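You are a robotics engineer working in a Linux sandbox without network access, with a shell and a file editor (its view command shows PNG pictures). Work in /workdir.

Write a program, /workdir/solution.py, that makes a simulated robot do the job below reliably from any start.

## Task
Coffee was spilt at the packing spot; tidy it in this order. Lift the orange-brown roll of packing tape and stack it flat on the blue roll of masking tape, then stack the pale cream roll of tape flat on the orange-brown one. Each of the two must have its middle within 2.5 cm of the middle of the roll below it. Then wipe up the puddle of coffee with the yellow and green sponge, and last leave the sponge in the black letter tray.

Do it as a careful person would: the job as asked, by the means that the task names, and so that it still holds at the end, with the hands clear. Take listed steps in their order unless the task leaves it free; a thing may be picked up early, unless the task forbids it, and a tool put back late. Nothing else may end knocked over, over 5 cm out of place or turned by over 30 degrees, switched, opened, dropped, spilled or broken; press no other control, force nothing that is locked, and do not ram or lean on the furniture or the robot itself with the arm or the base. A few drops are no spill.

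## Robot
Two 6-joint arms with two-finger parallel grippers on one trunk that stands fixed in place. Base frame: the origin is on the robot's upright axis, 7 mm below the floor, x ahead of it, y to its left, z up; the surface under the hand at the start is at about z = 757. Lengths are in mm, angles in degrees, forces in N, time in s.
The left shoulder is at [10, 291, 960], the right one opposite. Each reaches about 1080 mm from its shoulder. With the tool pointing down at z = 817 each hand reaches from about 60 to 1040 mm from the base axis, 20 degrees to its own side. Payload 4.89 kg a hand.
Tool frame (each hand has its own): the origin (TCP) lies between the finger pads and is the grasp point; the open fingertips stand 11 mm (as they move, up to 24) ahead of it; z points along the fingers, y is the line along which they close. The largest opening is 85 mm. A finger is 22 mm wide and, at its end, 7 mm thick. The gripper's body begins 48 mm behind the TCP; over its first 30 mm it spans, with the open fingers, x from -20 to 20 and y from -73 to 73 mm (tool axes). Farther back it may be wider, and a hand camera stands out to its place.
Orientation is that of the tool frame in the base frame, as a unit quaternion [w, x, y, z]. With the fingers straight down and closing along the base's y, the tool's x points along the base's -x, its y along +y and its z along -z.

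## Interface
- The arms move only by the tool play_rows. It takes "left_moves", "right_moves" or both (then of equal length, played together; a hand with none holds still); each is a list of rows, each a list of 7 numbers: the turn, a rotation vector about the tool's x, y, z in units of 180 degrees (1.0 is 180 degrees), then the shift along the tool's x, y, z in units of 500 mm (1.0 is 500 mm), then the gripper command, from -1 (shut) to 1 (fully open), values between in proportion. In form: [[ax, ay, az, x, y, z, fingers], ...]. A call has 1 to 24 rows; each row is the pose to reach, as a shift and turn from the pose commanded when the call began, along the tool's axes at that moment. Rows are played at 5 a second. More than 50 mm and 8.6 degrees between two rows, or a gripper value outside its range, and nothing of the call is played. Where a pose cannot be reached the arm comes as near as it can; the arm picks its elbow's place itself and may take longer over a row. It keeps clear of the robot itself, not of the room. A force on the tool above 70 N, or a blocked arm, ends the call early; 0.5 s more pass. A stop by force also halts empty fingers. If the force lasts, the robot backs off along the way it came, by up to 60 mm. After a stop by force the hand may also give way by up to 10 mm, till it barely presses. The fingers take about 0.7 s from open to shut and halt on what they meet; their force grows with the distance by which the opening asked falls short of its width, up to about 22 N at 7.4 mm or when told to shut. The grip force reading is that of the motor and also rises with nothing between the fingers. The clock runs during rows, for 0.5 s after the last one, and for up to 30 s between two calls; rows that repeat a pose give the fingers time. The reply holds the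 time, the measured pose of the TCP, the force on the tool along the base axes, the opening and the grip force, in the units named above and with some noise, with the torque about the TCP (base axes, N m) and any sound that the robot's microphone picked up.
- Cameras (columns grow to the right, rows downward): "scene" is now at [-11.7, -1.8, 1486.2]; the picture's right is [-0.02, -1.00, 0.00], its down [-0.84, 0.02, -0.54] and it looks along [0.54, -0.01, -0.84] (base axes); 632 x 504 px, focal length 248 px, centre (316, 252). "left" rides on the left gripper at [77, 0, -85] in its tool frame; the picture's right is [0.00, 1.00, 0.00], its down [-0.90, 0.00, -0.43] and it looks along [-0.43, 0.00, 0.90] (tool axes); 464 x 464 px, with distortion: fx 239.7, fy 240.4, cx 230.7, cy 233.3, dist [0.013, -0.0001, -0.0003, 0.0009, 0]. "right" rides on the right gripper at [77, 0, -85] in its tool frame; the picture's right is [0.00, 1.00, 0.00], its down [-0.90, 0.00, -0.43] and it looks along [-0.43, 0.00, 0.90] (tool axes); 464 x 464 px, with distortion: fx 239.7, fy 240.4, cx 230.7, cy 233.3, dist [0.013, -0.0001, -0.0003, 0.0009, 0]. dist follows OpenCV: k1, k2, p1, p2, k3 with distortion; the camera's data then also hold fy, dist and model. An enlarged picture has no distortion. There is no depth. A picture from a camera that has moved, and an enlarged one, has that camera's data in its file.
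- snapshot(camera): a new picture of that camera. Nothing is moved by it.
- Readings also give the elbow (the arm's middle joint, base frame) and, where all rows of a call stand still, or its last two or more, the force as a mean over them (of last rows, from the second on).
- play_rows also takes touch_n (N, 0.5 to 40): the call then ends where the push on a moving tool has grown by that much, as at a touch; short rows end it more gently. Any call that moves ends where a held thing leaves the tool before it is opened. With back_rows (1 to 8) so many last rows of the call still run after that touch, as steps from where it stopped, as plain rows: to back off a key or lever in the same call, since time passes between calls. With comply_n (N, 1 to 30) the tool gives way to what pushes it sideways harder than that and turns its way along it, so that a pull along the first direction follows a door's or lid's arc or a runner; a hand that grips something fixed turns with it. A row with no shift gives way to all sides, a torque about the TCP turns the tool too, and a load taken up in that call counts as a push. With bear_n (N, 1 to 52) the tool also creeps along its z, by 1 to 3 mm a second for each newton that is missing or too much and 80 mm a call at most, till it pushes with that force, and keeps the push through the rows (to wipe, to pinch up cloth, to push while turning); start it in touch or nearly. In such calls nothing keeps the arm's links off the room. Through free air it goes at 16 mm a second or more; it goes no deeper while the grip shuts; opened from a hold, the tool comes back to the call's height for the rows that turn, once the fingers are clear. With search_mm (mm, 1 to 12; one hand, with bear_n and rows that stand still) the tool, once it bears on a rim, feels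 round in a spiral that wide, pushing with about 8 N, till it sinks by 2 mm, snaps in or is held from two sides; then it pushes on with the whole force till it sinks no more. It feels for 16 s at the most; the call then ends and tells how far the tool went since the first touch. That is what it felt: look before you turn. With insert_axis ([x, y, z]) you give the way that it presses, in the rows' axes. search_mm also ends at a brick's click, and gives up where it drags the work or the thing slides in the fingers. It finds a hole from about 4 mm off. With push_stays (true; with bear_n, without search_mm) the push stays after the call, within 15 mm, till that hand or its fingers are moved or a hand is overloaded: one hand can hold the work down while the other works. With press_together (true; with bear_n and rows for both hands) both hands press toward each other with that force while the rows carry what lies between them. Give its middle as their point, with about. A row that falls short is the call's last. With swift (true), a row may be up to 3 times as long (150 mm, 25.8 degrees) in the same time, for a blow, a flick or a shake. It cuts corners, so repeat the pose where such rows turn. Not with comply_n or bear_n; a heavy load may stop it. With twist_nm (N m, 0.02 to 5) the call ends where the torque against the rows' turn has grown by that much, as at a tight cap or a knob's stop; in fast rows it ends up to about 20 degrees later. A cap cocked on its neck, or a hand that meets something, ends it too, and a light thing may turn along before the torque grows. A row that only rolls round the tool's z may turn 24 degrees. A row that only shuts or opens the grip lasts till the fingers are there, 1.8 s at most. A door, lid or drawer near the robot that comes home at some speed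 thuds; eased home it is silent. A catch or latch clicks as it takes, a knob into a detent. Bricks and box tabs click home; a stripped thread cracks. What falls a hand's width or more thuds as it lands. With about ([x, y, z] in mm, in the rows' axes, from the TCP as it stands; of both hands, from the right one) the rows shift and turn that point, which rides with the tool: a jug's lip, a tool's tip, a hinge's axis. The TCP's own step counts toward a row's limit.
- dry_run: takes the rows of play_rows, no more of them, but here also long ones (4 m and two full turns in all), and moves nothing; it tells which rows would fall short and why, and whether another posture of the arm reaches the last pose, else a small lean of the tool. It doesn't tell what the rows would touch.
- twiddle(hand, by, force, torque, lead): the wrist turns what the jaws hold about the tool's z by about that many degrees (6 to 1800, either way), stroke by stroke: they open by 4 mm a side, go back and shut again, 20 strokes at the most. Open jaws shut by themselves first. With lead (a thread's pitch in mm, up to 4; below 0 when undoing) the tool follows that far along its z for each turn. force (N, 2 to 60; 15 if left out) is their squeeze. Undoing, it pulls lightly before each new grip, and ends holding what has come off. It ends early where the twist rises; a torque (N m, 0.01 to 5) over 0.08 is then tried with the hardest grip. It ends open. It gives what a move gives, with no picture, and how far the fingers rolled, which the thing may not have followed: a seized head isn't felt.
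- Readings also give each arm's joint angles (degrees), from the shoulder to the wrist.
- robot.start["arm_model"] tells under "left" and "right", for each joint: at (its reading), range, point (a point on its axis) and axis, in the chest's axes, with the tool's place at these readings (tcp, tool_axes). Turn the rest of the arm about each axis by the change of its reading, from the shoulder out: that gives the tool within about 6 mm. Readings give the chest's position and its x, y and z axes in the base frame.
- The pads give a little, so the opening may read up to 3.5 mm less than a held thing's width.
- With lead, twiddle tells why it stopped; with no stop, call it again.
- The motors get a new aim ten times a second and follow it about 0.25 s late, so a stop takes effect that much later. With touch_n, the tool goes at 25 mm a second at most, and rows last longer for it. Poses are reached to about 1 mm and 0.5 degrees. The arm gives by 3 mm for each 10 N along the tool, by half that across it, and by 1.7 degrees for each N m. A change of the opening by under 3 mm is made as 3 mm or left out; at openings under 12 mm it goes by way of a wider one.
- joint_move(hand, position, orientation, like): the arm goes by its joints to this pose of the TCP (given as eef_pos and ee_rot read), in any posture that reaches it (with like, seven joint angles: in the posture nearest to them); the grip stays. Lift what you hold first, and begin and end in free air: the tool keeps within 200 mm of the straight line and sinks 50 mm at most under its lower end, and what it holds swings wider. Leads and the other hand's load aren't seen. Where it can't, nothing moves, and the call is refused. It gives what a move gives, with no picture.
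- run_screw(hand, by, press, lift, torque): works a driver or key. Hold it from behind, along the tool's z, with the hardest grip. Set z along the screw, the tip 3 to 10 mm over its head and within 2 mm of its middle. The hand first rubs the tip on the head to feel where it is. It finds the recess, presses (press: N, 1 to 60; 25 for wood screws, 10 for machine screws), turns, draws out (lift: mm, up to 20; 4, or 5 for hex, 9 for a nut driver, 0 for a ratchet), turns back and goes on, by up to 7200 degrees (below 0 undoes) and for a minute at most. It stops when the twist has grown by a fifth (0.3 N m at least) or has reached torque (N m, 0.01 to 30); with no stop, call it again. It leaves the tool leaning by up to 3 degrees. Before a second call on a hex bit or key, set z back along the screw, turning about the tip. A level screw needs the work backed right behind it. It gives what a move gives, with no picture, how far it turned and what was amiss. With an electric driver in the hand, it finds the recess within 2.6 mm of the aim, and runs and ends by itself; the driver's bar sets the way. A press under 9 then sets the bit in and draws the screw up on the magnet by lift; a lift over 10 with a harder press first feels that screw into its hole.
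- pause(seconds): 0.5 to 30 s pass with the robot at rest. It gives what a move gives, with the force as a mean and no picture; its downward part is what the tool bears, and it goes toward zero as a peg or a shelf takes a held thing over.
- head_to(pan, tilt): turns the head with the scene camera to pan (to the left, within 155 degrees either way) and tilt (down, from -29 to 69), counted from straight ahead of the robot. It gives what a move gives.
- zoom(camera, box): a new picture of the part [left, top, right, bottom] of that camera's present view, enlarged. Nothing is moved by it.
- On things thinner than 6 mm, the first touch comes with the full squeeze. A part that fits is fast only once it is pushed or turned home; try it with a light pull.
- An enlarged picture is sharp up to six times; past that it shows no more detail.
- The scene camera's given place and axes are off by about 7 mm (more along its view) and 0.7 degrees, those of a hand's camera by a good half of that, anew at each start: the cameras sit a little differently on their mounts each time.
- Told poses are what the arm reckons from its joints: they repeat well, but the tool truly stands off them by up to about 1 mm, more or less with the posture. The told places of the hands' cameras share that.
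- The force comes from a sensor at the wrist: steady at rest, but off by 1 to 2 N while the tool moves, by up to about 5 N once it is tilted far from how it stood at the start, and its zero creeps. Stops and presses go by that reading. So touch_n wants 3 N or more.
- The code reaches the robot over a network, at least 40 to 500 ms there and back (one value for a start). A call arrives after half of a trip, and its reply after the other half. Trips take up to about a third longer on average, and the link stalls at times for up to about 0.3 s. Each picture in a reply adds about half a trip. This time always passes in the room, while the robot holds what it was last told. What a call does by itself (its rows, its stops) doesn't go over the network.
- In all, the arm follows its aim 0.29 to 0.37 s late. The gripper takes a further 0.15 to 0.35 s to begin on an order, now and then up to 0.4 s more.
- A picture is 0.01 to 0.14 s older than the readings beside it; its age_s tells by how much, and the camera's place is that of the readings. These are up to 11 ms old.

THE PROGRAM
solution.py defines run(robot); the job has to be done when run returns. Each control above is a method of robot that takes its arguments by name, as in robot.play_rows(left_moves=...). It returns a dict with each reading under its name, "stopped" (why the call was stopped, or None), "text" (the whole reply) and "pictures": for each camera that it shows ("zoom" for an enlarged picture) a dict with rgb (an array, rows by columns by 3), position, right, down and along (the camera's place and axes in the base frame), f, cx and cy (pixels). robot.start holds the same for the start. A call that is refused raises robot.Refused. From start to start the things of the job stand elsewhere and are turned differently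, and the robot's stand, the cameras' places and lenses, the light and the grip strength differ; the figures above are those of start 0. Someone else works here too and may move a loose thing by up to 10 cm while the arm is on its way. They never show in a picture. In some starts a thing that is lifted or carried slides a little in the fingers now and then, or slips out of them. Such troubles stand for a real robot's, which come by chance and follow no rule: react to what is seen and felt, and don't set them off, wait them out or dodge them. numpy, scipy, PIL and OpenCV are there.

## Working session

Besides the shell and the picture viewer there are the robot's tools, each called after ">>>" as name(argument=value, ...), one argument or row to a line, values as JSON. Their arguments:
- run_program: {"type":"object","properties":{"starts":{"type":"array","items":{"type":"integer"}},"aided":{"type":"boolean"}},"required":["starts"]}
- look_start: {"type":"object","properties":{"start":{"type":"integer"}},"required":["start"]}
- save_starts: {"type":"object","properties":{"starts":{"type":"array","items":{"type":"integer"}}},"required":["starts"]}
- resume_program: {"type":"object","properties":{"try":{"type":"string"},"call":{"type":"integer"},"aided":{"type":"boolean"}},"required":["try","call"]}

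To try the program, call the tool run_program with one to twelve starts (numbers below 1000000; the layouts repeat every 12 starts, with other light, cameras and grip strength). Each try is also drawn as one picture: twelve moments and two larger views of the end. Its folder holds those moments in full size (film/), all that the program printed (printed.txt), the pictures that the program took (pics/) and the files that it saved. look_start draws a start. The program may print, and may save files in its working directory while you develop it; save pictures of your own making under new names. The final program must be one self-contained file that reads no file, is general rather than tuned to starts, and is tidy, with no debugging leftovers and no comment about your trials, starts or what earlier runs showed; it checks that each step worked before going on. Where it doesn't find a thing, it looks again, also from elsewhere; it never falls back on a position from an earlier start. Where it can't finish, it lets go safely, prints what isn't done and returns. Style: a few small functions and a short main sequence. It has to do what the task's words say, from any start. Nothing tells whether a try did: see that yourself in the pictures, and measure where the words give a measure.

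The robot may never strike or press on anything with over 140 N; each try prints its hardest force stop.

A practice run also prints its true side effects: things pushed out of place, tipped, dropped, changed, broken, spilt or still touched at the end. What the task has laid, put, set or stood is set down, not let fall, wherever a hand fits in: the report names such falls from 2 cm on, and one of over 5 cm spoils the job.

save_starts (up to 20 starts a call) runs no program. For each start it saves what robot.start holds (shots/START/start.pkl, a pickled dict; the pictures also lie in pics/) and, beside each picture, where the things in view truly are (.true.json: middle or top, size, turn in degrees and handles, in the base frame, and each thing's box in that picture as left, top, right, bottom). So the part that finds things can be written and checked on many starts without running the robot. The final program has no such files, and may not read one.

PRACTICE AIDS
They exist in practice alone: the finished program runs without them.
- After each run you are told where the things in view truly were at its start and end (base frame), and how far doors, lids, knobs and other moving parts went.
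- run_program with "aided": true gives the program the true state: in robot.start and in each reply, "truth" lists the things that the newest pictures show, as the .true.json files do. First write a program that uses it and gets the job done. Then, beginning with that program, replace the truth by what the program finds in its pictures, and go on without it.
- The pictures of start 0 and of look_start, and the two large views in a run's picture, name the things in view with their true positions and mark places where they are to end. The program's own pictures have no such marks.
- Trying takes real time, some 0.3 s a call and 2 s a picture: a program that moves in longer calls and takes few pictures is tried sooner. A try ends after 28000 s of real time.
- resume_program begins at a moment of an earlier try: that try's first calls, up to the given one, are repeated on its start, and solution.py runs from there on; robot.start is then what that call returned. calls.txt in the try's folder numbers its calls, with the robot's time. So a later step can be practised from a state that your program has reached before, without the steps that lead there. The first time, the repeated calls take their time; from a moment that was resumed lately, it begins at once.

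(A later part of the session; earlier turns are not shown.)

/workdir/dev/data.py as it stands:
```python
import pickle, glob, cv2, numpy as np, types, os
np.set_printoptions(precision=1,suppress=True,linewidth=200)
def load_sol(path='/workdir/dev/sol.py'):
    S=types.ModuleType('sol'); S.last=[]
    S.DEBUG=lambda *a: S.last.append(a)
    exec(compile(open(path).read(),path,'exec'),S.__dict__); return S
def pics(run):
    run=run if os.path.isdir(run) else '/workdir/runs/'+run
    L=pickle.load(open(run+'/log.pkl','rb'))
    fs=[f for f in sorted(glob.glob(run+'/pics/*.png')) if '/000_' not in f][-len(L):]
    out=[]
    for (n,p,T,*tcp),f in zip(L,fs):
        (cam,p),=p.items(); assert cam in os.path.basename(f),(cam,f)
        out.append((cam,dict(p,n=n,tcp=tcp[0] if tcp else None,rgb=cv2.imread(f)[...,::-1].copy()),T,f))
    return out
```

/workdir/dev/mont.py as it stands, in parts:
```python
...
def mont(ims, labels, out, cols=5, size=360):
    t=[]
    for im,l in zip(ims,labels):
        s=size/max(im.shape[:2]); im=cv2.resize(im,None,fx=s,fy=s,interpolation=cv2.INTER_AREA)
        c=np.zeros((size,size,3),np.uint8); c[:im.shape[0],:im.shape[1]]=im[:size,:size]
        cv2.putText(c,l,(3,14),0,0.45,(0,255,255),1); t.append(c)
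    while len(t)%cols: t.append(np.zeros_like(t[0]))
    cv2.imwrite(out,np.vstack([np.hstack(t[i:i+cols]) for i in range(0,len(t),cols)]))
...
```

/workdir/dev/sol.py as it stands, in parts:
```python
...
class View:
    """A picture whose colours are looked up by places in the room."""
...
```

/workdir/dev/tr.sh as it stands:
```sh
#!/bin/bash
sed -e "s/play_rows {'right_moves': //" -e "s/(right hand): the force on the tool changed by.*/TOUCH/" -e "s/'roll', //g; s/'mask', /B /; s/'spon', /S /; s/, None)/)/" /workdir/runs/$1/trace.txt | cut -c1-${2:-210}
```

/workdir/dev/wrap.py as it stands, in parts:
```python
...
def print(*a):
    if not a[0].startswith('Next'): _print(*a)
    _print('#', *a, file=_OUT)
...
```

>>> run_program(
  starts=[36,37,38,39,40,41,42,31,44,45,34,35],
  aided=true,
)

```text
start 36: the program ran to its end; ended at 227 s after 113 calls; force stops 0; side effects: none; picture: runs/010_start36/film.png
truly, at the start (base frame, mm): roll of packing tape middle [540.0, -152.0, 778.0], turned -101.0 degrees; masking tape middle [785.0, -135.0, 767.0], turned 45.0 degrees; roll of packing tape middle [576.0, -8.0, 778.0], turned 69.0 degrees; sponge middle [514.0, -373.0, 771.0]; docket tray middle [638.0, 267.0, 787.0], turned -3.0 degrees; docket middle [626.0, -454.0, 755.0], turned -89.0 degrees; rubber stamp middle [835.0, -464.0, 792.0], turned -93.0 degrees; 13 by 6 by 4 cm bundled parcel middle [823.0, 346.0, 776.0], turned -65.0 degrees; 10 by 8 by 4 cm soft parcel middle [889.0, 191.0, 772.0], turned -57.0 degrees; docket middle [617.0, -613.0, 755.0], turned -96.0 degrees; ink pad middle [858.0, -596.0, 763.0], turned -93.0 degrees; 9 by 9 by 4 cm bundled parcel middle [933.0, 106.0, 780.0], turned -16.0 degrees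; 11 by 7 by 5 cm bundled parcel middle [889.0, 409.0, 783.0], turned -146.0 degrees; 9 by 7 by 4 cm soft parcel middle [973.0, 249.0, 788.0], turned -26.0 degrees; 11 by 7 by 3 cm soft parcel middle [930.0, 368.0, 767.0], turned -136.0 degrees; 15 by 10 by 3 cm soft parcel middle [987.0, 175.0, 769.0], turned -83.0 degrees
truly, at the end (base frame, mm): roll of packing tape middle [832.0, -153.0, 803.0], turned -133.0 degrees; masking tape middle [833.0, -153.0, 767.0], turned 44.0 degrees; roll of packing tape middle [829.0, -148.0, 851.0], turned -4.0 degrees; sponge middle [623.0, 258.0, 775.0]; docket tray middle [638.0, 267.0, 787.0], turned -3.0 degrees; docket middle [617.0, -613.0, 755.0], turned -96.0 degrees; docket middle [626.0, -454.0, 755.0], turned -89.0 degrees; marker pen middle [580.0, -762.0, 764.0], turned -18.0 degrees; marker pen middle [587.0, -822.0, 764.0], turned 3.0 degrees
truly, parts that move: top drawer slides from 0 (shut) to 315 (open) mm: 0 at the start, 0 to 0 on the way, 0 at the end
fault shift ['cream roll', (10, 25)]
All done.
cpu 7

start 37: the program ran to its end; ended at 188 s after 93 calls; force stops 0; side effects: none; picture: runs/010_start37/film.png
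truly, at the start (base frame, mm): roll of packing tape middle [599.0, -113.0, 773.0], turned 166.0 degrees; masking tape middle [821.0, -80.0, 762.0], turned 179.0 degrees; roll of packing tape middle [643.0, 48.0, 773.0], turned 8.0 degrees; sponge middle [755.0, -393.0, 766.0]; docket tray middle [625.0, 332.0, 782.0], turned 1.0 degrees; docket middle [667.0, -387.0, 750.0], turned -85.0 degrees; 13 by 6 by 4 cm bundled parcel middle [803.0, 425.0, 771.0], turned -61.0 degrees
truly, at the end (base frame, mm): roll of packing tape middle [819.0, -79.0, 798.0], turned 136.0 degrees; masking tape middle [821.0, -80.0, 762.0], turned 179.0 degrees; roll of packing tape middle [818.0, -79.0, 846.0], turned -20.0 degrees; sponge middle [612.0, 271.0, 770.0]; docket tray middle [625.0, 332.0, 782.0], turned 1.0 degrees; docket middle [670.0, -547.0, 750.0], turned -92.0 degrees; marker pen middle [644.0, -698.0, 759.0], turned -14.0 degrees; docket middle [667.0, -387.0, 750.0], turned -85.0 degrees; marker pen middle [655.0, -758.0, 759.0], turned 7.0 degrees
truly, parts that move: top drawer slides from 0 (shut) to 315 (open) mm: 0 at the start, 0 to 0 on the way, 0 at the end; stapler arm turns from 0 (shut) to 9 (open) degrees: -0 at the start, -0 to -0 on the way, -0 at the end; second drawer slides from 0 (shut) to 315 (open) mm: 0 at the start, 0 to 0 on the way, 0 at the end
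fault none []
All done.
cpu 7

start 38: the program ran to its end; ended at 681 s after 323 calls; force stops 0; side effects: sponge was laid on the spill, not wiped over it; picture: runs/010_start38/film.png
truly, at the start (base frame, mm): roll of packing tape middle [542.0, -242.0, 781.0], turned -30.0 degrees; masking tape middle [774.0, -109.0, 770.0], turned -136.0 degrees; roll of packing tape middle [518.0, -53.0, 781.0], turned -106.0 degrees; sponge middle [463.0, -380.0, 773.0]; docket tray middle [533.0, 266.0, 790.0], turned 3.0 degrees; docket middle [592.0, -452.0, 757.0], turned -83.0 degrees; rubber stamp middle [802.0, -442.0, 795.0], turned -87.0 degrees; docket middle [599.0, -612.0, 757.0], turned -90.0 degrees; 10 by 8 by 4 cm soft parcel middle [791.0, 215.0, 775.0], turned -52.0 degrees; ink pad middle [837.0, -570.0, 765.0], turned -87.0 degrees; 9 by 9 by 4 cm bundled parcel middle [843.0, 135.0, 783.0], turned -10.0 degrees; 13 by 6 by 4 cm bundled parcel middle [710.0, 364.0, 779.0], turned -59.0 degrees; 10 by 6 by 3 cm soft parcel middle [871.0, 37.0, 771.0], turned -21.0 degrees; 9 by 7 by 4 cm soft parcel middle [869.0, 282.0, 790.0], turned -20.0 degrees; marker pen middle [576.0, -763.0, 766.0], turned -12.0 degrees
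truly, at the end (base frame, mm): roll of packing tape middle [542.0, -242.0, 781.0], turned -25.0 degrees; masking tape middle [774.0, -109.0, 770.0], turned -136.0 degrees; roll of packing tape middle [518.0, -53.0, 781.0], turned -106.0 degrees; sponge middle [463.0, -380.0, 773.0]; docket tray middle [533.0, 266.0, 790.0], turned 3.0 degrees; docket middle [592.0, -452.0, 757.0], turned -83.0 degrees; rubber stamp middle [802.0, -442.0, 795.0], turned -87.0 degrees; docket middle [599.0, -612.0, 757.0], turned -90.0 degrees; 10 by 3 by 7 cm boxed parcel middle [743.0, 494.0, 790.0], turned -157.0 degrees
truly, parts that move: top drawer slides from 0 (shut) to 315 (open) mm: 0 at the start, 0 to 0 on the way, 0 at the end; second drawer slides from 0 (shut) to 315 (open) mm: 0 at the start, 0 to 0 on the way, 0 at the end
fault reach [820]
Setback: the cameras do not agree on the blue roll
Setback: the cameras do not agree on the blue roll
Setback: the cameras do not agree on the blue roll
Setback: the cameras do not agree on the blue roll
Setback: the cameras do not agree on the blue roll
Setback: the cameras do not agree on the blue roll
Setback: the cameras do not agree on the blue roll
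Setback: the cameras do not agree on the blue roll
Setback: the cameras do not agree on the blue roll
Setback: the cameras do not agree on the blue roll
Setback: the cameras do not agree on the blue roll
Setback: the cameras do not agree on the blue roll
Setback: the cameras do not agree on the blue roll
Setback: the cameras do not agree on the blue roll
Setback: the cameras do not agree on the blue roll
Setback: the cameras do not agree on the blue roll
Not done: stack the orange-brown roll on the blue one; stack the cream roll on the orange-brown one; wipe up the coffee; leave the sponge in the tray
cpu 16

start 39: the program ran to its end; ended at 250 s after 104 calls; force stops 0; side effects: none; picture: runs/010_start39/film.png
truly, at the start (base frame, mm): roll of packing tape middle [495.0, -90.0, 773.0], turned 47.0 degrees; masking tape middle [703.0, 77.0, 761.0], turned -176.0 degrees; roll of packing tape middle [519.0, 55.0, 773.0], turned 175.0 degrees; sponge middle [538.0, -258.0, 765.0]; docket tray middle [541.0, 402.0, 781.0], turned -176.0 degrees; docket middle [597.0, -396.0, 749.0], turned -85.0 degrees; 10 by 8 by 4 cm soft parcel middle [820.0, 263.0, 767.0], turned -54.0 degrees; 9 by 9 by 4 cm bundled parcel middle [869.0, 181.0, 774.0], turned -12.0 degrees; 13 by 6 by 4 cm bundled parcel middle [744.0, 414.0, 771.0], turned -61.0 degrees; rubber stamp middle [807.0, -394.0, 787.0], turned -89.0 degrees; 9 by 7 by 4 cm soft parcel middle [901.0, 327.0, 782.0], turned -22.0 degrees; 10 by 6 by 3 cm soft parcel middle [894.0, 82.0, 763.0], turned -24.0 degrees; 15 by 10 by 3 cm soft parcel middle [919.0, 254.0, 764.0], turned -79.0 degrees; docket middle [599.0, -556.0, 749.0], turned -92.0 degrees; 11 by 7 by 5 cm bundled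 parcel middle [806.0, 481.0, 777.0], turned -142.0 degrees; 11 by 7 by 3 cm soft parcel middle [850.0, 442.0, 762.0], turned -132.0 degrees
truly, at the end (base frame, mm): roll of packing tape middle [702.0, 78.0, 798.0], turned 15.0 degrees; masking tape middle [703.0, 77.0, 761.0], turned -176.0 degrees; roll of packing tape middle [701.0, 79.0, 846.0], turned 118.0 degrees; sponge middle [514.0, 334.0, 769.0]; docket tray middle [541.0, 402.0, 781.0], turned -176.0 degrees; docket middle [599.0, -556.0, 749.0], turned -92.0 degrees; marker pen middle [571.0, -707.0, 758.0], turned -14.0 degrees; docket middle [597.0, -396.0, 749.0], turned -85.0 degrees; marker pen middle [581.0, -767.0, 758.0], turned 7.0 degrees; stapler arm middle [634.0, -846.0, 790.0], turned to -0.0 degrees (shut 0.0, open 9.0)
truly, parts that move: stapler arm turns from 0 (shut) to 9 (open) degrees: -0 at the start, -0 to -0 on the way, -0 at the end; top drawer slides from 0 (shut) to 315 (open) mm: 0 at the start, 0 to 0 on the way, 0 at the end
fault none []
Setback: the orange-brown roll is no longer where it was
All done.
cpu 7

start 40: the program ran to its end; ended at 850 s after 361 calls; force stops 0; side effects: none; picture: runs/010_start40/film.png
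truly, at the start (base frame, mm): roll of packing tape middle [651.0, -182.0, 766.0], turned 104.0 degrees; masking tape middle [849.0, -136.0, 754.0], turned 108.0 degrees; roll of packing tape middle [668.0, -6.0, 766.0], turned -97.0 degrees; sponge middle [617.0, -324.0, 758.0]; docket tray middle [629.0, 248.0, 774.0], turned 2.0 degrees; docket middle [684.0, -471.0, 742.0], turned -84.0 degrees; docket middle [690.0, -630.0, 742.0], turned -91.0 degrees
truly, at the end (base frame, mm): roll of packing tape middle [847.0, -135.0, 791.0], turned 75.0 degrees; masking tape middle [849.0, -136.0, 754.0], turned 108.0 degrees; roll of packing tape middle [846.0, -135.0, 839.0], turned 17.0 degrees; sponge middle [617.0, -325.0, 758.0]; docket tray middle [629.0, 248.0, 774.0], turned 2.0 degrees; 13 by 8 by 2 cm boxed parcel middle [1019.0, -120.0, 751.0], turned -103.0 degrees; 10 by 6 by 3 cm soft parcel middle [966.0, 17.0, 756.0], turned -22.0 degrees; 9 by 9 by 4 cm bundled parcel middle [938.0, 115.0, 768.0], turned -11.0 degrees; 10 by 8 by 4 cm soft parcel middle [886.0, 195.0, 760.0], turned -52.0 degrees; 13 by 11 by 2 cm boxed parcel middle [1108.0, 37.0, 751.0], turned -180.0 degrees; rubber stamp middle [877.0, -495.0, 780.0], turned -93.0 degrees; 15 by 10 by 3 cm soft parcel middle [985.0, 189.0, 757.0], turned -78.0 degrees; docket middle [669.0, -497.0, 742.0], turned -78.0 degrees
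truly, parts that move: top drawer slides from 0 (shut) to 315 (open) mm: 0 at the start, 0 to 0 on the way, 0 at the end; stapler arm turns from 0 (shut) to 9 (open) degrees: -0 at the start, -0 to -0 on the way, -0 at the end; second drawer slides from 0 (shut) to 315 (open) mm: 0 at the start, 0 to 0 on the way, 0 at the end
fault drop ['sponge', 1, 0.7, False]
Setback: the sponge has slipped out
Setback: row 1 steps farther than a row can; nothing moved
Setback: row 1 steps farther than a row can; nothing moved
Setback: row 1 steps farther than a row can; nothing moved
Setback: row 1 steps farther than a row can; nothing moved
Not done: stack the cream roll on the orange-brown one; wipe up the coffee; leave the sponge in the tray
cpu 18

start 41: the program ran to its end; ended at 248 s after 126 calls; force stops 0; side effects: none; picture: runs/010_start41/film.png
truly, at the start (base frame, mm): roll of packing tape middle [666.0, -139.0, 771.0], turned 171.0 degrees; masking tape middle [799.0, -73.0, 760.0], turned -79.0 degrees; roll of packing tape middle [543.0, -4.0, 771.0], turned 179.0 degrees; sponge middle [727.0, -280.0, 764.0]; docket tray middle [592.0, 294.0, 780.0], turned 7.0 degrees; docket middle [704.0, -418.0, 747.0], turned -79.0 degrees; rubber stamp middle [912.0, -392.0, 785.0], turned -83.0 degrees; docket middle [723.0, -576.0, 747.0], turned -86.0 degrees; ink pad middle [957.0, -518.0, 755.0], turned -83.0 degrees
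truly, at the end (base frame, mm): roll of packing tape middle [799.0, -74.0, 796.0], turned 36.0 degrees; masking tape middle [799.0, -73.0, 760.0], turned -79.0 degrees; roll of packing tape middle [798.0, -74.0, 844.0], turned 149.0 degrees; sponge middle [575.0, 295.0, 768.0]; docket tray middle [592.0, 294.0, 780.0], turned 7.0 degrees; docket middle [723.0, -576.0, 747.0], turned -86.0 degrees; docket middle [704.0, -418.0, 747.0], turned -79.0 degrees; marker pen middle [711.0, -729.0, 756.0], turned -8.0 degrees
truly, parts that move: top drawer slides from 0 (shut) to 315 (open) mm: 0 at the start, 0 to 0 on the way, 0 at the end
fault shift ['orange-brown roll', (-65, 0)]
Setback: the cream roll is no longer where it was
All done.
cpu 8

start 42: the program ran to its end; ended at 240 s after 114 calls; force stops 0; side effects: none; picture: runs/010_start42/film.png
truly, at the start (base frame, mm): roll of packing tape middle [665.0, -115.0, 777.0], turned 9.0 degrees; masking tape middle [854.0, -73.0, 765.0], turned -144.0 degrees; roll of packing tape middle [589.0, 18.0, 777.0], turned 167.0 degrees; sponge middle [580.0, -301.0, 769.0]; docket tray middle [613.0, 304.0, 785.0], turned 5.0 degrees; docket middle [698.0, -412.0, 753.0], turned -81.0 degrees; 13 by 6 by 4 cm bundled parcel middle [786.0, 408.0, 775.0], turned -57.0 degrees; docket middle [712.0, -571.0, 753.0], turned -88.0 degrees; 10 by 8 by 4 cm soft parcel middle [872.0, 262.0, 771.0], turned -50.0 degrees; rubber stamp middle [908.0, -394.0, 791.0], turned -85.0 degrees; 11 by 7 by 5 cm bundled parcel middle [843.0, 479.0, 781.0], turned -138.0 degrees; 9 by 9 by 4 cm bundled parcel middle [927.0, 184.0, 778.0], turned -8.0 degrees; 9 by 7 by 4 cm soft parcel middle [948.0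, 332.0, 786.0], turned -18.0 degrees
truly, at the end (base frame, mm): roll of packing tape middle [852.0, -74.0, 802.0], turned -44.0 degrees; masking tape middle [853.0, -74.0, 765.0], turned -144.0 degrees; roll of packing tape middle [851.0, -74.0, 850.0], turned 105.0 degrees; sponge middle [595.0, 278.0, 773.0]; docket tray middle [613.0, 304.0, 785.0], turned 5.0 degrees; docket middle [712.0, -571.0, 753.0], turned -88.0 degrees; docket middle [698.0, -412.0, 753.0], turned -81.0 degrees; marker pen middle [694.0, -723.0, 762.0], turned -10.0 degrees
truly, parts that move: top drawer slides from 0 (shut) to 315 (open) mm: 0 at the start, 0 to 0 on the way, 0 at the end
fault shift ['orange-brown roll', (0, 65)]
All done.
cpu 7

start 31: the program ran to its end; ended at 247 s after 115 calls; force stops 0; side effects: none; picture: runs/010_start31/film.png
truly, at the start (base frame, mm): roll of packing tape middle [516.0, -99.0, 783.0], turned -13.0 degrees; masking tape middle [767.0, 17.0, 772.0], turned -55.0 degrees; roll of packing tape middle [591.0, 76.0, 783.0], turned 162.0 degrees; sponge middle [656.0, -189.0, 775.0]; docket tray middle [559.0, 350.0, 792.0], turned 5.0 degrees; docket middle [648.0, -365.0, 759.0], turned -81.0 degrees; 10 by 8 by 4 cm soft parcel middle [818.0, 310.0, 777.0], turned -49.0 degrees; 13 by 6 by 4 cm bundled parcel middle [731.0, 455.0, 781.0], turned -57.0 degrees; docket middle [663.0, -524.0, 759.0], turned -88.0 degrees; 9 by 9 by 4 cm bundled parcel middle [874.0, 232.0, 785.0], turned -8.0 degrees; rubber stamp middle [858.0, -346.0, 797.0], turned -85.0 degrees; 9 by 7 by 4 cm soft parcel middle [894.0, 380.0, 792.0], turned -18.0 degrees; 11 by 7 by 5 cm bundled parcel middle [787.0, 526.0, 788.0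], turned -138.0 degrees; 15 by 10 by 3 cm soft parcel middle [917.0, 308.0, 774.0], turned -75.0 degrees; 11 by 7 by 3 cm soft parcel middle [834.0, 491.0, 772.0], turned -128.0 degrees; 10 by 6 by 3 cm soft parcel middle [906.0, 135.0, 773.0], turned -19.0 degrees
truly, at the end (base frame, mm): roll of packing tape middle [765.0, 18.0, 808.0], turned -73.0 degrees; masking tape middle [766.0, 17.0, 772.0], turned -55.0 degrees; roll of packing tape middle [763.0, 17.0, 856.0], turned 132.0 degrees; sponge middle [541.0, 320.0, 779.0]; docket tray middle [559.0, 350.0, 792.0], turned 5.0 degrees; docket middle [663.0, -524.0, 759.0], turned -88.0 degrees; marker pen middle [646.0, -676.0, 768.0], turned -10.0 degrees; docket middle [648.0, -365.0, 759.0], turned -81.0 degrees; marker pen middle [662.0, -735.0, 768.0], turned 11.0 degrees; 13 by 6 by 4 cm bundled parcel middle [731.0, 455.0, 781.0], turned -57.0 degrees; 10 by 3 by 7 cm boxed parcel middle [759.0, 586.0, 792.0], turned -155.0 degrees
truly, parts that move: top drawer slides from 0 (shut) to 315 (open) mm: 0 at the start, 0 to 0 on the way, 0 at the end
fault shift ['orange-brown roll', (0, 65)]
All done.
cpu 7

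start 44: the program ran to its end; ended at 282 s after 144 calls; force stops 0; side effects: none; picture: runs/010_start44/film.png
truly, at the start (base frame, mm): roll of packing tape middle [592.0, -237.0, 766.0], turned -94.0 degrees; masking tape middle [766.0, -217.0, 754.0], turned 67.0 degrees; roll of packing tape middle [505.0, -44.0, 766.0], turned -2.0 degrees; sponge middle [633.0, -401.0, 758.0]; docket tray middle [590.0, 225.0, 774.0], turned 173.0 degrees; docket middle [580.0, -528.0, 742.0], turned -91.0 degrees; rubber stamp middle [789.0, -545.0, 780.0], turned -95.0 degrees; docket middle [567.0, -688.0, 742.0], turned -98.0 degrees; 10 by 8 by 4 cm soft parcel middle [861.0, 109.0, 760.0], turned -59.0 degrees; ink pad middle [809.0, -677.0, 750.0], turned -95.0 degrees; 13 by 6 by 4 cm bundled parcel middle [799.0, 266.0, 764.0], turned -66.0 degrees
truly, at the end (base frame, mm): roll of packing tape middle [765.0, -217.0, 791.0], turned -151.0 degrees; masking tape middle [766.0, -217.0, 754.0], turned 67.0 degrees; roll of packing tape middle [764.0, -216.0, 839.0], turned -104.0 degrees; sponge middle [584.0, 240.0, 762.0]; docket tray middle [590.0, 225.0, 774.0], turned 173.0 degrees; docket middle [580.0, -528.0, 742.0], turned -91.0 degrees; docket middle [567.0, -688.0, 742.0], turned -98.0 degrees; marker pen middle [525.0, -835.0, 751.0], turned -20.0 degrees; rubber stamp middle [789.0, -545.0, 780.0], turned -95.0 degrees
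truly, parts that move: top drawer slides from 0 (shut) to 315 (open) mm: 0 at the start, 0 to 0 on the way, 0 at the end
fault hidden ['orange-brown roll', (-15, -15)]
All done.
cpu 8

start 45: the program ran to its end; ended at 277 s after 114 calls; force stops 0; side effects: none; picture: runs/010_start45/film.png
truly, at the start (base frame, mm): roll of packing tape middle [556.0, -69.0, 770.0], turned 146.0 degrees; masking tape middle [754.0, 76.0, 759.0], turned -175.0 degrees; roll of packing tape middle [552.0, 73.0, 770.0], turned -86.0 degrees; sponge middle [671.0, -223.0, 763.0]; docket tray middle [588.0, 354.0, 779.0], turned 5.0 degrees; docket middle [671.0, -361.0, 747.0], turned -81.0 degrees; rubber stamp middle [881.0, -344.0, 784.0], turned -85.0 degrees; docket middle [684.0, -521.0, 747.0], turned -88.0 degrees; ink pad middle [921.0, -471.0, 755.0], turned -85.0 degrees; 13 by 6 by 4 cm bundled parcel middle [761.0, 458.0, 768.0], turned -57.0 degrees; 10 by 8 by 4 cm soft parcel middle [847.0, 312.0, 764.0], turned -50.0 degrees; marker pen middle [666.0, -673.0, 756.0], turned -10.0 degrees
truly, at the end (base frame, mm): roll of packing tape middle [754.0, 76.0, 795.0], turned 7.0 degrees; masking tape middle [754.0, 76.0, 759.0], turned -175.0 degrees; roll of packing tape middle [754.0, 76.0, 843.0], turned -160.0 degrees; sponge middle [570.0, 304.0, 767.0]; docket tray middle [588.0, 354.0, 779.0], turned 5.0 degrees; docket middle [684.0, -521.0, 747.0], turned -88.0 degrees; marker pen middle [666.0, -673.0, 756.0], turned -10.0 degrees; docket middle [671.0, -361.0, 747.0], turned -81.0 degrees; marker pen middle [681.0, -732.0, 756.0], turned 11.0 degrees
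truly, parts that move: top drawer slides from 0 (shut) to 315 (open) mm: 0 at the start, 0 to 0 on the way, 0 at the end
fault shift ['orange-brown roll', (-65, 0)]
All done.
cpu 7

start 34: the program ran to its end; ended at 220 s after 109 calls; force stops 0; side effects: none; picture: runs/010_start34/film.png
truly, at the start (base frame, mm): roll of packing tape middle [581.0, -135.0, 783.0], turned 173.0 degrees; masking tape middle [871.0, -84.0, 771.0], turned -165.0 degrees; roll of packing tape middle [562.0, 19.0, 783.0], turned 97.0 degrees; sponge middle [807.0, -355.0, 775.0]; docket tray middle [579.0, 367.0, 791.0], turned -172.0 degrees; docket middle [695.0, -407.0, 759.0], turned -81.0 degrees; docket middle [708.0, -567.0, 759.0], turned -88.0 degrees; 10 by 8 by 4 cm soft parcel middle [871.0, 266.0, 777.0], turned -50.0 degrees; 9 by 9 by 4 cm bundled parcel middle [926.0, 188.0, 785.0], turned -8.0 degrees; 13 by 6 by 4 cm bundled parcel middle [785.0, 412.0, 781.0], turned -57.0 degrees; rubber stamp middle [904.0, -390.0, 797.0], turned -85.0 degrees
truly, at the end (base frame, mm): roll of packing tape middle [870.0, -84.0, 808.0], turned 128.0 degrees; masking tape middle [871.0, -84.0, 771.0], turned -165.0 degrees; roll of packing tape middle [870.0, -84.0, 856.0], turned 52.0 degrees; sponge middle [566.0, 306.0, 779.0]; docket tray middle [579.0, 367.0, 792.0], turned -172.0 degrees; docket middle [708.0, -567.0, 759.0], turned -88.0 degrees; docket middle [695.0, -407.0, 759.0], turned -81.0 degrees; marker pen middle [690.0, -719.0, 768.0], turned -10.0 degrees; marker pen middle [705.0, -778.0, 768.0], turned 11.0 degrees
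truly, parts that move: top drawer slides from 0 (shut) to 315 (open) mm: 0 at the start, 0 to 0 on the way, 0 at the end; second drawer slides from 0 (shut) to 315 (open) mm: 0 at the start, 0 to 0 on the way, 0 at the end
fault drop ['orange-brown roll', 1, 0.5, True]
Setback: (injected drop)
All done.
cpu 7

start 35: the program ran to its end; ended at 198 s after 103 calls; force stops 0; side effects: none; picture: runs/010_start35/film.png
truly, at the start (base frame, mm): roll of packing tape middle [551.0, -156.0, 777.0], turned 93.0 degrees; masking tape middle [716.0, -79.0, 765.0], turned -93.0 degrees; roll of packing tape middle [484.0, -10.0, 777.0], turned 69.0 degrees; sponge middle [602.0, -300.0, 769.0]; docket tray middle [527.0, 273.0, 785.0], turned 4.0 degrees; docket middle [603.0, -444.0, 753.0], turned -82.0 degrees; rubber stamp middle [813.0, -429.0, 791.0], turned -86.0 degrees; docket middle [614.0, -603.0, 753.0], turned -89.0 degrees; ink pad middle [851.0, -557.0, 761.0], turned -86.0 degrees; 10 by 8 by 4 cm soft parcel middle [786.0, 228.0, 771.0], turned -50.0 degrees; 9 by 9 by 4 cm bundled parcel middle [840.0, 149.0, 779.0], turned -9.0 degrees; 13 by 6 by 4 cm bundled parcel middle [701.0, 374.0, 775.0], turned -58.0 degrees; 10 by 6 by 3 cm soft parcel middle [870.0, 52.0, 767.0], turned -20.0 degrees; 15 by 10 by 3 cm soft parcel middle [885.0, 224.0, 768.0], turned -76.0 degrees; 9 by 7 by 4 cm soft parcel middle [863.0, 296.0, 786.0], turned -19.0 degrees; marker pen middle [595.0, -755.0, 762.0], turned -11.0 degrees
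truly, at the end (base frame, mm): roll of packing tape middle [715.0, -78.0, 802.0], turned 60.0 degrees; masking tape middle [716.0, -79.0, 765.0], turned -93.0 degrees; roll of packing tape middle [714.0, -79.0, 850.0], turned 11.0 degrees; sponge middle [517.0, 261.0, 773.0]; docket tray middle [527.0, 273.0, 786.0], turned 4.0 degrees; docket middle [614.0, -603.0, 753.0], turned -89.0 degrees; docket middle [603.0, -444.0, 753.0], turned -82.0 degrees; marker pen middle [595.0, -755.0, 762.0], turned -11.0 degrees; marker pen middle [609.0, -814.0, 762.0], turned 10.0 degrees; 10 by 3 by 7 cm boxed parcel middle [732.0, 505.0, 786.0], turned -156.0 degrees
truly, parts that move: top drawer slides from 0 (shut) to 315 (open) mm: 0 at the start, 0 to 0 on the way, 0 at the end
fault reach [820]
Setback: the orange-brown roll is no longer where it was
All done.
cpu 7
```

```bash
cd /workdir && dev/tr.sh 010_start38 150 | grep -E "find blue|^#" | head -10; echo; dev/tr.sh 010_start36 150 | sed -n 28,62p | grep -v "find orange"; echo; dev/tr.sh 010_start40 170 | grep -nE "^#|find cream ring.*r=30" | head -60
```

```text
# fault reach [820]
   find blue ring [ 810.1 -112.1  781.8    0.     0.    -1.7] q=0.89/0.3 f=372 r=(280, 600) err [36.1 -3.1 -0.7]
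   find blue outl [ 812.8 -113.2  781.8    0.     0.     2.2] q=0.63/0.1 f=1146 r=130 err [38.8 -4.2 -0.7]
# Next: stack the orange-brown roll on the blue one
   find blue outl [ 811.8 -112.9  781.8    0.     0.     7.8] q=0.65/0.1 f=1150 r=130 err [37.8 -3.9 -0.7]
   find blue ring [ 772.9 -108.7  781.8    0.     0.     2.1] q=1.11/0.3 f=240 r=110 err [-1.1  0.3 -0.7]
# Setback: the cameras do not agree on the blue roll
   find blue outl [ 811.8 -112.9  781.8    0.     0.     7.9] q=0.66/0.1 f=1150 r=130 err [37.8 -3.9 -0.7]
# Next: stack the orange-brown roll on the blue one
   find blue outl [ 812.8 -113.2  781.8    0.     0.     2.2] q=0.63/0.1 f=1146 r=130 err [38.8 -4.2 -0.7]

# Next: stack the orange-brown roll on the blue one
21 zoom scene pic 7 [(540, -152, 778, 0), (B 833, -153, 767, 0), (576, -8, 778, 0), (S 514, -373, 771)]
22 16} 48.8 [551.3, -209.6, 931.4] w 0.0 g 15.8 F [-0.3, -1.1, -0.1] []
23 snapshot right pic 8 [(540, -152, 778, 0), (B 833, -153, 767, 0), (576, -8, 778, 0), (S 514, -373, 771)]
24 10} 52.0 [501.0, -174.0, 838.4] w 46.4 g 0.0 F [-0.6, -0.2, 0.5] []
25 snapshot right pic 9 [(540, -152, 778, 0), (B 833, -153, 767, 0), (576, -8, 778, 0), (S 514, -373, 771)]
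26 12, 'touch_n': 6} 55.6 [501.5, -173.8, 788.0] w 46.4 g 0.0 F [-0.6, -0.1, 0.0] []
27 2} 57.4 [501.5, -173.8, 788.0] w 16.0 g 20.4 F [-1.0, -1.4, 3.4] []
28 4} 59.0 [501.0, -174.5, 871.4] w 16.0 g 20.5 F [-0.3, 0.1, -2.9] []
29 13} 62.5 [846.4, -204.7, 871.6] w 15.6 g 20.6 F [-1.1, 0.2, -2.4] []
30 zoom scene pic 10 [(890, -204, 862, 0), (B 833, -153, 767, 0), (576, -8, 778, 0), (S 514, -373, 771)]
   find blue outl [ 846.8 -139.3  779.4    0.     0.     8.2] q=1.00/0.1 f=1180 r=130 err [13.8 13.7 -0.1]
31 snapshot right pic 11 [(890, -204, 862, 0), (B 833, -153, 767, 0), (576, -8, 778, 0), (S 514, -373, 771)]
   find blue ring [ 832.4 -152.8  779.4    0.     0.     0.9] q=0.99/0.3 f=240 r=110 err [-0.6  0.2 -0.1]
32 5} 65.0 [789.1, -152.2, 871.5] w 15.6 g 20.5 F [-0.2, 0.2, -1.2] []
33 23, 'touch_n': 4.5} 70.2 [787.9, -152.6, 813.2] w 15.6 g 20.8 F [-0.4, 0.5, 0.2] ["stopped in row 23 TOUCH
34 zoom scene pic 12 [(831, -152, 804, 0), (B 833, -153, 767, 0), (576, -8, 778, 0), (S 514, -373, 771)]
   find blue outl [ 845.7 -139.3  779.4    0.     0.     1. ] q=0.49/0.1 f=1180 r=130 err [12.7 13.7 -0.1]
35 2} 72.4 [787.9, -152.6, 813.2] w 43.2 g 0.1 F [-0.8, -0.2, 0.0] []
36 4} 74.0 [787.9, -152.6, 868.1] w 43.2 g 0.1 F [-0.2, -0.2, -0.2] []
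37 3} 75.4 [788.2, -152.6, 929.3] w 43.2 g 0.0 F [0.0, 0.0, -0.6] []
38 19} 80.0 [451.1, -540.0, 1051.1] w 43.2 g 0.0 F [-0.1, 0.7, -0.5] []
39 zoom scene pic 13 [(832, -152, 803, 0), (B 833, -153, 767, 0), (576, -8, 778, 0), (S 514, -373, 771)]
   find blue outl [ 831.2 -153.   779.4    0.     0.    -5.6] q=0.51/0.1 f=1180 r=130 err [-1.8 -0.  -0.1]
40 zoom scene pic 14 [(832, -152, 803, 0), (B 833, -153, 767, 0), (576, -8, 778, 0), (S 514, -373, 771)]
   find cream ring None
# Next: stack the cream roll on the orange-brown one
41 zoom scene pic 15 [(832, -152, 803, 0), (B 833, -153, 767, 0), (576, -8, 778, 0), (S 514, -373, 771)]
   find cream ring [574.1 -10.8 802.4   0.    0.   -0.7] q=0.96/0.3 f=372 r=(280, 600) err [-1.9 -2.8  0.4]

1:# fault drop ['sponge', 1, 0.7, False]
35:# Next: stack the orange-brown roll on the blue one
75:# Next: stack the cream roll on the orange-brown one
121:# Next: stack the cream roll on the orange-brown one
149:   find cream ring [ 848.2 -136.8  862.8    0.     0.     0.8] q=0.30/0.3 f=1158 r=30 err [ 0.2 -1.8 -0.2]
153:# Next: wipe up the coffee
171:# Setback: the sponge has slipped out
182:# Next: stack the cream roll on the orange-brown one
210:   find cream ring [ 848.1 -136.3  862.8    0.     0.     7.4] q=0.30/0.3 f=1158 r=30 err [ 1.1 -2.3 -0.2]
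211:# Next: stack the cream roll on the orange-brown one
239:   find cream ring [ 848.7 -134.7  862.8    0.     0.     4.6] q=0.32/0.3 f=1153 r=30 err [ 0.7 -0.7 -0.2]
243:# Next: wipe up the coffee
271:   find cream ring [ 848.5 -134.8  862.8    0.     0.     0.6] q=0.67/0.3 f=1153 r=30 err [ 0.5 -0.8 -0.2]
275:# Next: wipe up the coffee
299:   find cream ring [ 848.6 -134.8  862.8    0.     0.     1. ] q=0.34/0.3 f=1158 r=30 err [ 0.6 -0.8 -0.2]
303:# Next: wipe up the coffee
307:# Setback: row 1 steps farther than a row can; nothing moved
320:   find cream ring [ 848.7 -134.6  862.8    0.     0.    -4.1] q=0.32/0.3 f=1153 r=30 err [ 0.7 -0.6 -0.2]
324:# Next: wipe up the coffee
341:# Setback: row 1 steps farther than a row can; nothing moved
354:   find cream ring [ 848.6 -134.7  862.8    0.     0.    -0.5] q=0.31/0.3 f=1153 r=30 err [ 0.6 -0.7 -0.2]
358:# Next: wipe up the coffee
375:# Setback: row 1 steps farther than a row can; nothing moved
388:   find cream ring [ 848.4 -135.   862.8    0.     0.     3.9] q=0.32/0.3 f=1153 r=30 err [ 0.4 -1.  -0.2]
392:# Next: wipe up the coffee
409:# Setback: row 1 steps farther than a row can; nothing moved
423:# Next: stack the cream roll on the orange-brown one
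451:   find cream ring [ 847.5 -136.1  862.8    0.     0.     8.1] q=0.30/0.3 f=1158 r=30 err [ 0.5 -2.1 -0.2]
452:# Next: stack the cream roll on the orange-brown one
481:# Next: stack the cream roll on the orange-brown one
510:# Next: stack the cream roll on the orange-brown one
533:# Not done: stack the cream roll on the orange-brown one; wipe up the coffee; leave the sponge in the tray
```

```bash
cd /workdir && dev/tr.sh 010_start36 150 | sed -n 16,24p; dev/tr.sh 010_start40 150 | sed -n '151,175p;240,307p' | grep -vE "find (blue|orange)|zoom scene" ; dev/tr.sh 010_start40 60 | sed -n '119p;148p;150p;272p;300p'
```

```text
13 snapshot right pic 4 [(540, -152, 778, 0), (B 785, -135, 767, 0), (576, -8, 778, 0), (S 514, -373, 771)]
   find orange ring [ 541.1 -150.   797.9   -0.8   -2.9   -1.3] q=0.98/0.3 f=240 r=40 err [ 1.1  2.  -4.1]
   find orange ring [ 538.6 -152.7  798.1    1.2   -3.1    0.8] q=1.08/0.3 f=240 r=40 err [-1.4 -0.7 -3.9]
14 9} 31.0 [667.4, -231.6, 833.8] w 0.0 g 16.5 F [0.3, -0.6, 0.0] []
15 23, 'touch_n': 4.5} 36.0 [668.4, -231.7, 778.4] w 0.0 g 16.2 F [0.2, 0.4, 0.7] ["stopped in row 21 TOUCH
16 6} 38.0 [668.3, -231.7, 929.6] w 0.0 g 15.6 F [0.1, -0.7, -0.6] []
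17 16} 42.0 [449.3, -538.6, 1049.8] w 0.0 g 16.3 F [-0.1, 0.0, -0.2] []
18 zoom scene pic 5 [(540, -152, 778, 0), (B 833, -153, 767, 0), (576, -8, 778, 0), (S 514, -373, 771)]
   find blue ring [ 847.6 -138.3  779.4    0.     0.    -1.8] q=0.92/0.3 f=372 r=(280, 600) err [14.6 14.7 -0.1]
   dbg coffee 11296 [ 834.  -289.8  741.8] gap 39
   dbg calib 741.8 [-2.   1.6  2.7] [ 0.2 14.3  0. ]
# Next: wipe up the coffee
   find yellow outl [ 616.6 -328.9  773.8    0.     0.  -132. ] q=0.91/0.3 f=372 r=(280, 600) err [-0.4 -4.9 -0.2]
102 16} 213.1 [616.8, -399.2, 916.6] w 45.6 g 0.0 F [-0.1, 1.2, -0.5] []
103 snapshot right pic 42 [(848, -135, 791, 0), (B 849, -136, 754, 0), (848, -135, 839, 0), (S 617, -324, 758)]
   find yellow outl [ 616.5 -324.1  773.8    0.     0.  -132.4] q=1.00/0.45 f=240 r=140 err [-0.5 -0.1 -0.2]
104 23} 219.4 [616.3, -323.9, 822.3] w 85.1 g 0.0 F [-0.2, 1.1, -0.9] []
105 2} 220.8 [616.2, -324.0, 822.3] w 85.1 g 0.0 F [0.4, 0.8, -0.7] []
106 snapshot right pic 43 [(848, -135, 791, 0), (B 849, -136, 754, 0), (848, -135, 839, 0), (S 617, -324, 758)]
   find yellow outl [ 617.8 -323.7  773.8    0.     0.  -133. ] q=1.00/0.3 f=240 r=20 err [ 0.8  0.3 -0.2]
107 12, 'touch_n': 6} 224.8 [617.2, -324.2, 771.3] w 85.1 g 0.2 F [0.0, 0.8, -0.6] []
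108 2} 227.7 [617.6, -324.3, 773.0] w 45.6 g 7.3 F [-0.1, 1.9, 3.3] []
109 4} 230.1 [617.4, -324.3, 860.3] w 45.6 g 6.3 F [-0.4, 0.3, -1.0] []
110 11} 233.2 [681.7, -340.4, 862.1] w 45.6 g 5.8 F [-0.9, 1.2, -0.8] []
111 2} 235.0 [681.7, -340.4, 862.1] w 65.5 g 0.1 F [-0.6, 1.2, -0.2] []
112 2} 236.8 [681.7, -340.4, 862.0] w 44.5 g 0.2 F [-0.5, 1.2, -0.4] []
113 16} 240.9 [879.5, -347.3, 811.2] w 44.5 g 0.1 F [0.2, 1.2, -0.5] []
114 19, 'touch_n': 4.5} 245.8 [879.6, -347.5, 763.6] w 44.5 g 0.2 F [0.4, 1.2, -0.1] ["stopped in row 19 TOUCH
# Setback: the sponge has slipped out
115 2} 247.7 [879.6, -347.5, 763.7] w 72.4 g 0.0 F [0.7, 1.4, -0.4] []
116 4} 249.5 [879.5, -347.6, 818.8] w 72.4 g 0.2 F [0.0, 0.8, -1.6] []
117 4} 251.3 [879.1, -347.7, 916.5] w 72.4 g 0.1 F [-0.7, 1.4, -0.3] []
118 17} 255.6 [450.1, -539.5, 1049.9] w 72.4 g 0.0 F [0.4, 1.2, -0.8] []
   dbg coffee 9644 [ 833.4 -289.7  741.8] gap 40
   dbg calib 741.8 [-2.   1.6  2.7] [-0.  13.2  0. ]
# Next: wipe up the coffee
   find yellow outl [ 683.9 -336.9  773.8    0.     0.   -95. ] q=0.87/0.3 f=372 r=(280, 600) err [ 0.9 -2.9 -0.2]
161 16} 337.6 [684.1, -406.8, 917.4] w 45.6 g 0.1 F [-0.2, 0.7, -0.9] []
162 snapshot right pic 62 [(848, -135, 791, 0), (B 849, -136, 754, 0), (848, -134, 839, 0), (S 683, -334, 758)]
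   find yellow outl [ 683.3 -334.   773.8    0.     0.   -94.6] q=1.00/0.45 f=240 r=140 err [ 0.3  0.  -0.2]
163 23} 343.9 [684.0, -337.4, 916.6] w 85.1 g 0.1 F [0.1, 0.7, -1.4] []
164 7} 346.3 [682.7, -334.0, 821.2] w 85.1 g 0.0 F [0.4, 0.3, 0.0] []
165 snapshot right pic 63 [(848, -135, 791, 0), (B 849, -136, 754, 0), (848, -134, 839, 0), (S 683, -334, 758)]
   find yellow outl [ 683.5 -332.2  773.8    0.     0.    85.1] q=1.00/0.3 f=240 r=20 err [ 0.5  1.8 -0.2]
166 11, 'touch_n': 6} 350.1 [683.1, -333.2, 772.2] w 85.1 g 0.1 F [0.4, 1.8, -0.3] []
167 2} 352.9 [683.9, -333.5, 773.8] w 46.4 g 9.2 F [0.1, 1.1, 4.7] []
168 4} 354.7 [683.2, -333.3, 860.0] w 45.2 g 5.2 F [-0.1, 1.3, -1.6] []
169 14} 358.4 [910.7, -350.7, 811.9] w 45.2 g 5.2 F [-0.2, 1.6, -0.1] []
170 19, 'touch_n': 4.5} 362.4 [911.1, -350.6, 776.4] w 45.6 g 6.6 F [-0.7, 1.6, 1.5] ["stopped in row 15 TOUCH
171 23, 'bear_n': 6} 368.0 [863.3, -309.3, 771.2] w 46.0 g 8.0 F [-0.7, -2.8, 5.9] []
172 24, 'bear_n': 6} 373.7 [816.0, -264.0, 770.9] w 46.0 g 7.6 F [-0.4, -3.1, 6.3] []
173 24, 'bear_n': 6} 379.5 [740.8, -250.5, 771.1] w 46.0 g 7.8 F [3.9, 0.1, 5.6] []
174 24, 'bear_n': 6} 385.3 [757.8, -319.5, 771.0] w 46.0 g 7.4 F [0.4, 4.8, 5.9] []
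175 24, 'bear_n': 6} 391.1 [819.6, -343.0, 770.2] w 46.0 g 7.7 F [-3.0, 2.4, 6.1] []
176 24, 'bear_n': 6} 396.8 [887.5, -337.1, 771.0] w 46.0 g 7.5 F [-1.3, -2.5, 5.4] []
177 17, 'bear_n': 6} 401.3 [910.7, -347.8, 770.6] w 46.0 g 7.6 F [1.2, 5.3, 5.8] []
178 5} 403.2 [909.9, -353.1, 858.6] w 45.2 g 5.7 F [-0.2, 1.3, -0.8] []
   find cream ring [ 848.5 -134.8  862.8    0.     0.     0.6] q=0.67/0.3 f=1153 r=30 err [ 0.5 -0.8 -0.2]
   dbg coffee 47128 [ 831.7 -295.4  741.8] gap 7
   dbg calib 741.8 [-2.   1.6  2.7] [-0.  13.2  0. ]
# Next: wipe up the coffee
182 21} 410.5 [937.9, -418.5, 811.6] w 45.2 g 5.6 F [-0.5, 1.1, -1.1] []
183 19, 'touch_n': 4.5} 414.2 [937.8, -418.1, 778.5] w 45.6 g 6.4 F [0.9, 1.0, 1.0] ["stopped in row 14 TOUCH
184 23, 'bear_n': 6} 419.8 [926.2, -267.2, 770.5] w 46.0 g 7.3 F [1.1, 4.2, 5.3] []
185 24, 'bear_n': 6} 425.6 [897.4, -308.6, 770.4] w 46.0 g 8.2 F [-0.4, -3.2, 5.8] []
186 24, 'bear_n': 6} 431.4 [847.8, -406.9, 770.7] w 46.0 g 7.5 F [3.8, 1.9, 5.5] []
187 24, 'bear_n': 6} 437.1 [817.2, -306.6, 770.1] w 46.0 g 8.0 F [0.3, 5.2, 5.6] []
188 24, 'bear_n': 6} 442.9 [800.1, -239.8, 770.2] w 46.0 g 7.5 F [0.0, -3.2, 6.1] []
189 24, 'bear_n': 6} 448.6 [733.2, -369.8, 770.0] w 46.0 g 7.9 F [-0.4, -3.6, 5.8] []
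190 24, 'bear_n': 6} 454.4 [717.6, -270.6, 770.0] w 46.0 g 7.6 F [0.3, 6.0, 5.8] []
191 24, 'bear_n': 6} 460.2 [723.3, -224.3, 769.9] w 46.0 g 7.4 F [-0.4, -2.9, 6.1] []
192 24, 'bear_n': 6} 465.9 [741.0, -396.1, 769.3] w 46.0 g 8.3 F [-3.5, 3.2, 6.3] []
193 24, 'bear_n': 6} 471.7 [796.2, -290.5, 769.6] w 46.0 g 7.6 F [0.3, 5.2, 6.3] []
194 24, 'bear_n': 6} 477.5 [823.8, -256.3, 769.5] w 46.0 g 7.3 F [0.0, -3.0, 6.0] []
195 24, 'bear_n': 6} 483.3 [861.9, -382.2, 769.7] w 46.0 g 7.7 F [-1.0, -2.3, 5.8] []
196 24, 'bear_n': 6} 489.0 [891.3, -355.0, 769.1] w 46.0 g 7.3 F [1.1, 5.1, 5.9] []
197 24, 'bear_n': 6} 494.8 [933.7, -222.0, 768.8] w 46.0 g 7.8 F [-0.2, -2.9, 6.9] []
198 21, 'bear_n': 6} 500.0 [937.9, -414.3, 769.6] w 46.0 g 7.6 F [0.7, 5.3, 5.1] []
199 5} 501.9 [937.1, -419.7, 858.6] w 45.2 g 5.9 F [0.3, 1.7, -1.2] []
   find cream ring [ 848.6 -134.8  862.8    0.     0.     1. ] q=0.34/0.3 f=1158 r=30 err [ 0.6 -0.8 -0.2]
   dbg coffee 65036 [ 829.4 -301.8  741.8] gap 7
   dbg calib 741.8 [-2.   1.6  2.7] [-0.  13.2  0. ]
# Next: wipe up the coffee
203 22} 509.3 [955.5, -452.5, 811.6] w 45.2 g 5.6 F [0.7, 0.8, -1.2] []
204 19, 'touch_n': 4.5} 513.2 [956.7, -452.7, 776.0] w 45.6 g 6.5 F [0.5, 1.3, 0.8] ["stopped in row 15 TOUCH
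205 23, 'bear_n': 6} 516.8 [975.2, -281.5, 770.7] w 46.0 g 7.4 F [0.4, -1.9, 4.2] []
# Setback: row 1 steps farther than a row can; nothing moved
   find orange outl [ 848.  -134.8  814.8    0.     0.     7
   find orange outl [ 848.1 -135.5  814.8    0.     0.    -4
100 zoom scene pic 40 [(848, -135, 791, 0), (B 849, -136, 75
181 zoom scene pic 66 [(848, -135, 791, 0), (B 849, -136, 75
202 zoom scene pic 69 [(848, -135, 791, 0), (B 849, -136, 75
```

```bash
cd /workdir && cat > /tmp/v.py <<'E'
import sys; sys.path.insert(0,'/workdir/dev')
from data import *; from mont import mont
S=load_sol(); P=pics('010_start40'); ims=[];lab=[]
for i in (1,39,40,66):
    p=P[i][1]; v=S.View(p); m=v.maps
    rgb=cv2.GaussianBlur(p['rgb'].astype(np.float32),(0,0),.8)+4; light=rgb.mean(2)
    grey=(light>0.6*np.percentile(light,75))&(np.ptp(rgb,axis=2)<0.25*light)
    print(i,grey.mean(),np.median(rgb[grey],axis=0),np.median(rgb,axis=(0,1)))
    ims+=[p['rgb'][...,::-1].copy(),np.uint8(np.dstack([255*grey]*3)),np.uint8(255*np.dstack([m['blue'],m['cream'],m['coffee']]))]; lab+=[str(i),'grey','blue/cream/coffee']
mont(ims,lab,'/workdir/pics/m.png',6,270)
E
python /tmp/v.py
```

```text
1 0.07727735081374322 [65.5 57.3 56.2] [58.6 47.7 41.6]
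39 0.012137080570624875 [130.7 108.4 106.6] [83.2 67.6 57.8]
40 0.07606866586296966 [65.3 57.5 56.3] [59.1 48.  42.1]
66 0.039908579465541494 [69.7 77.8 85.1] [83.4 68.7 58.9]
```

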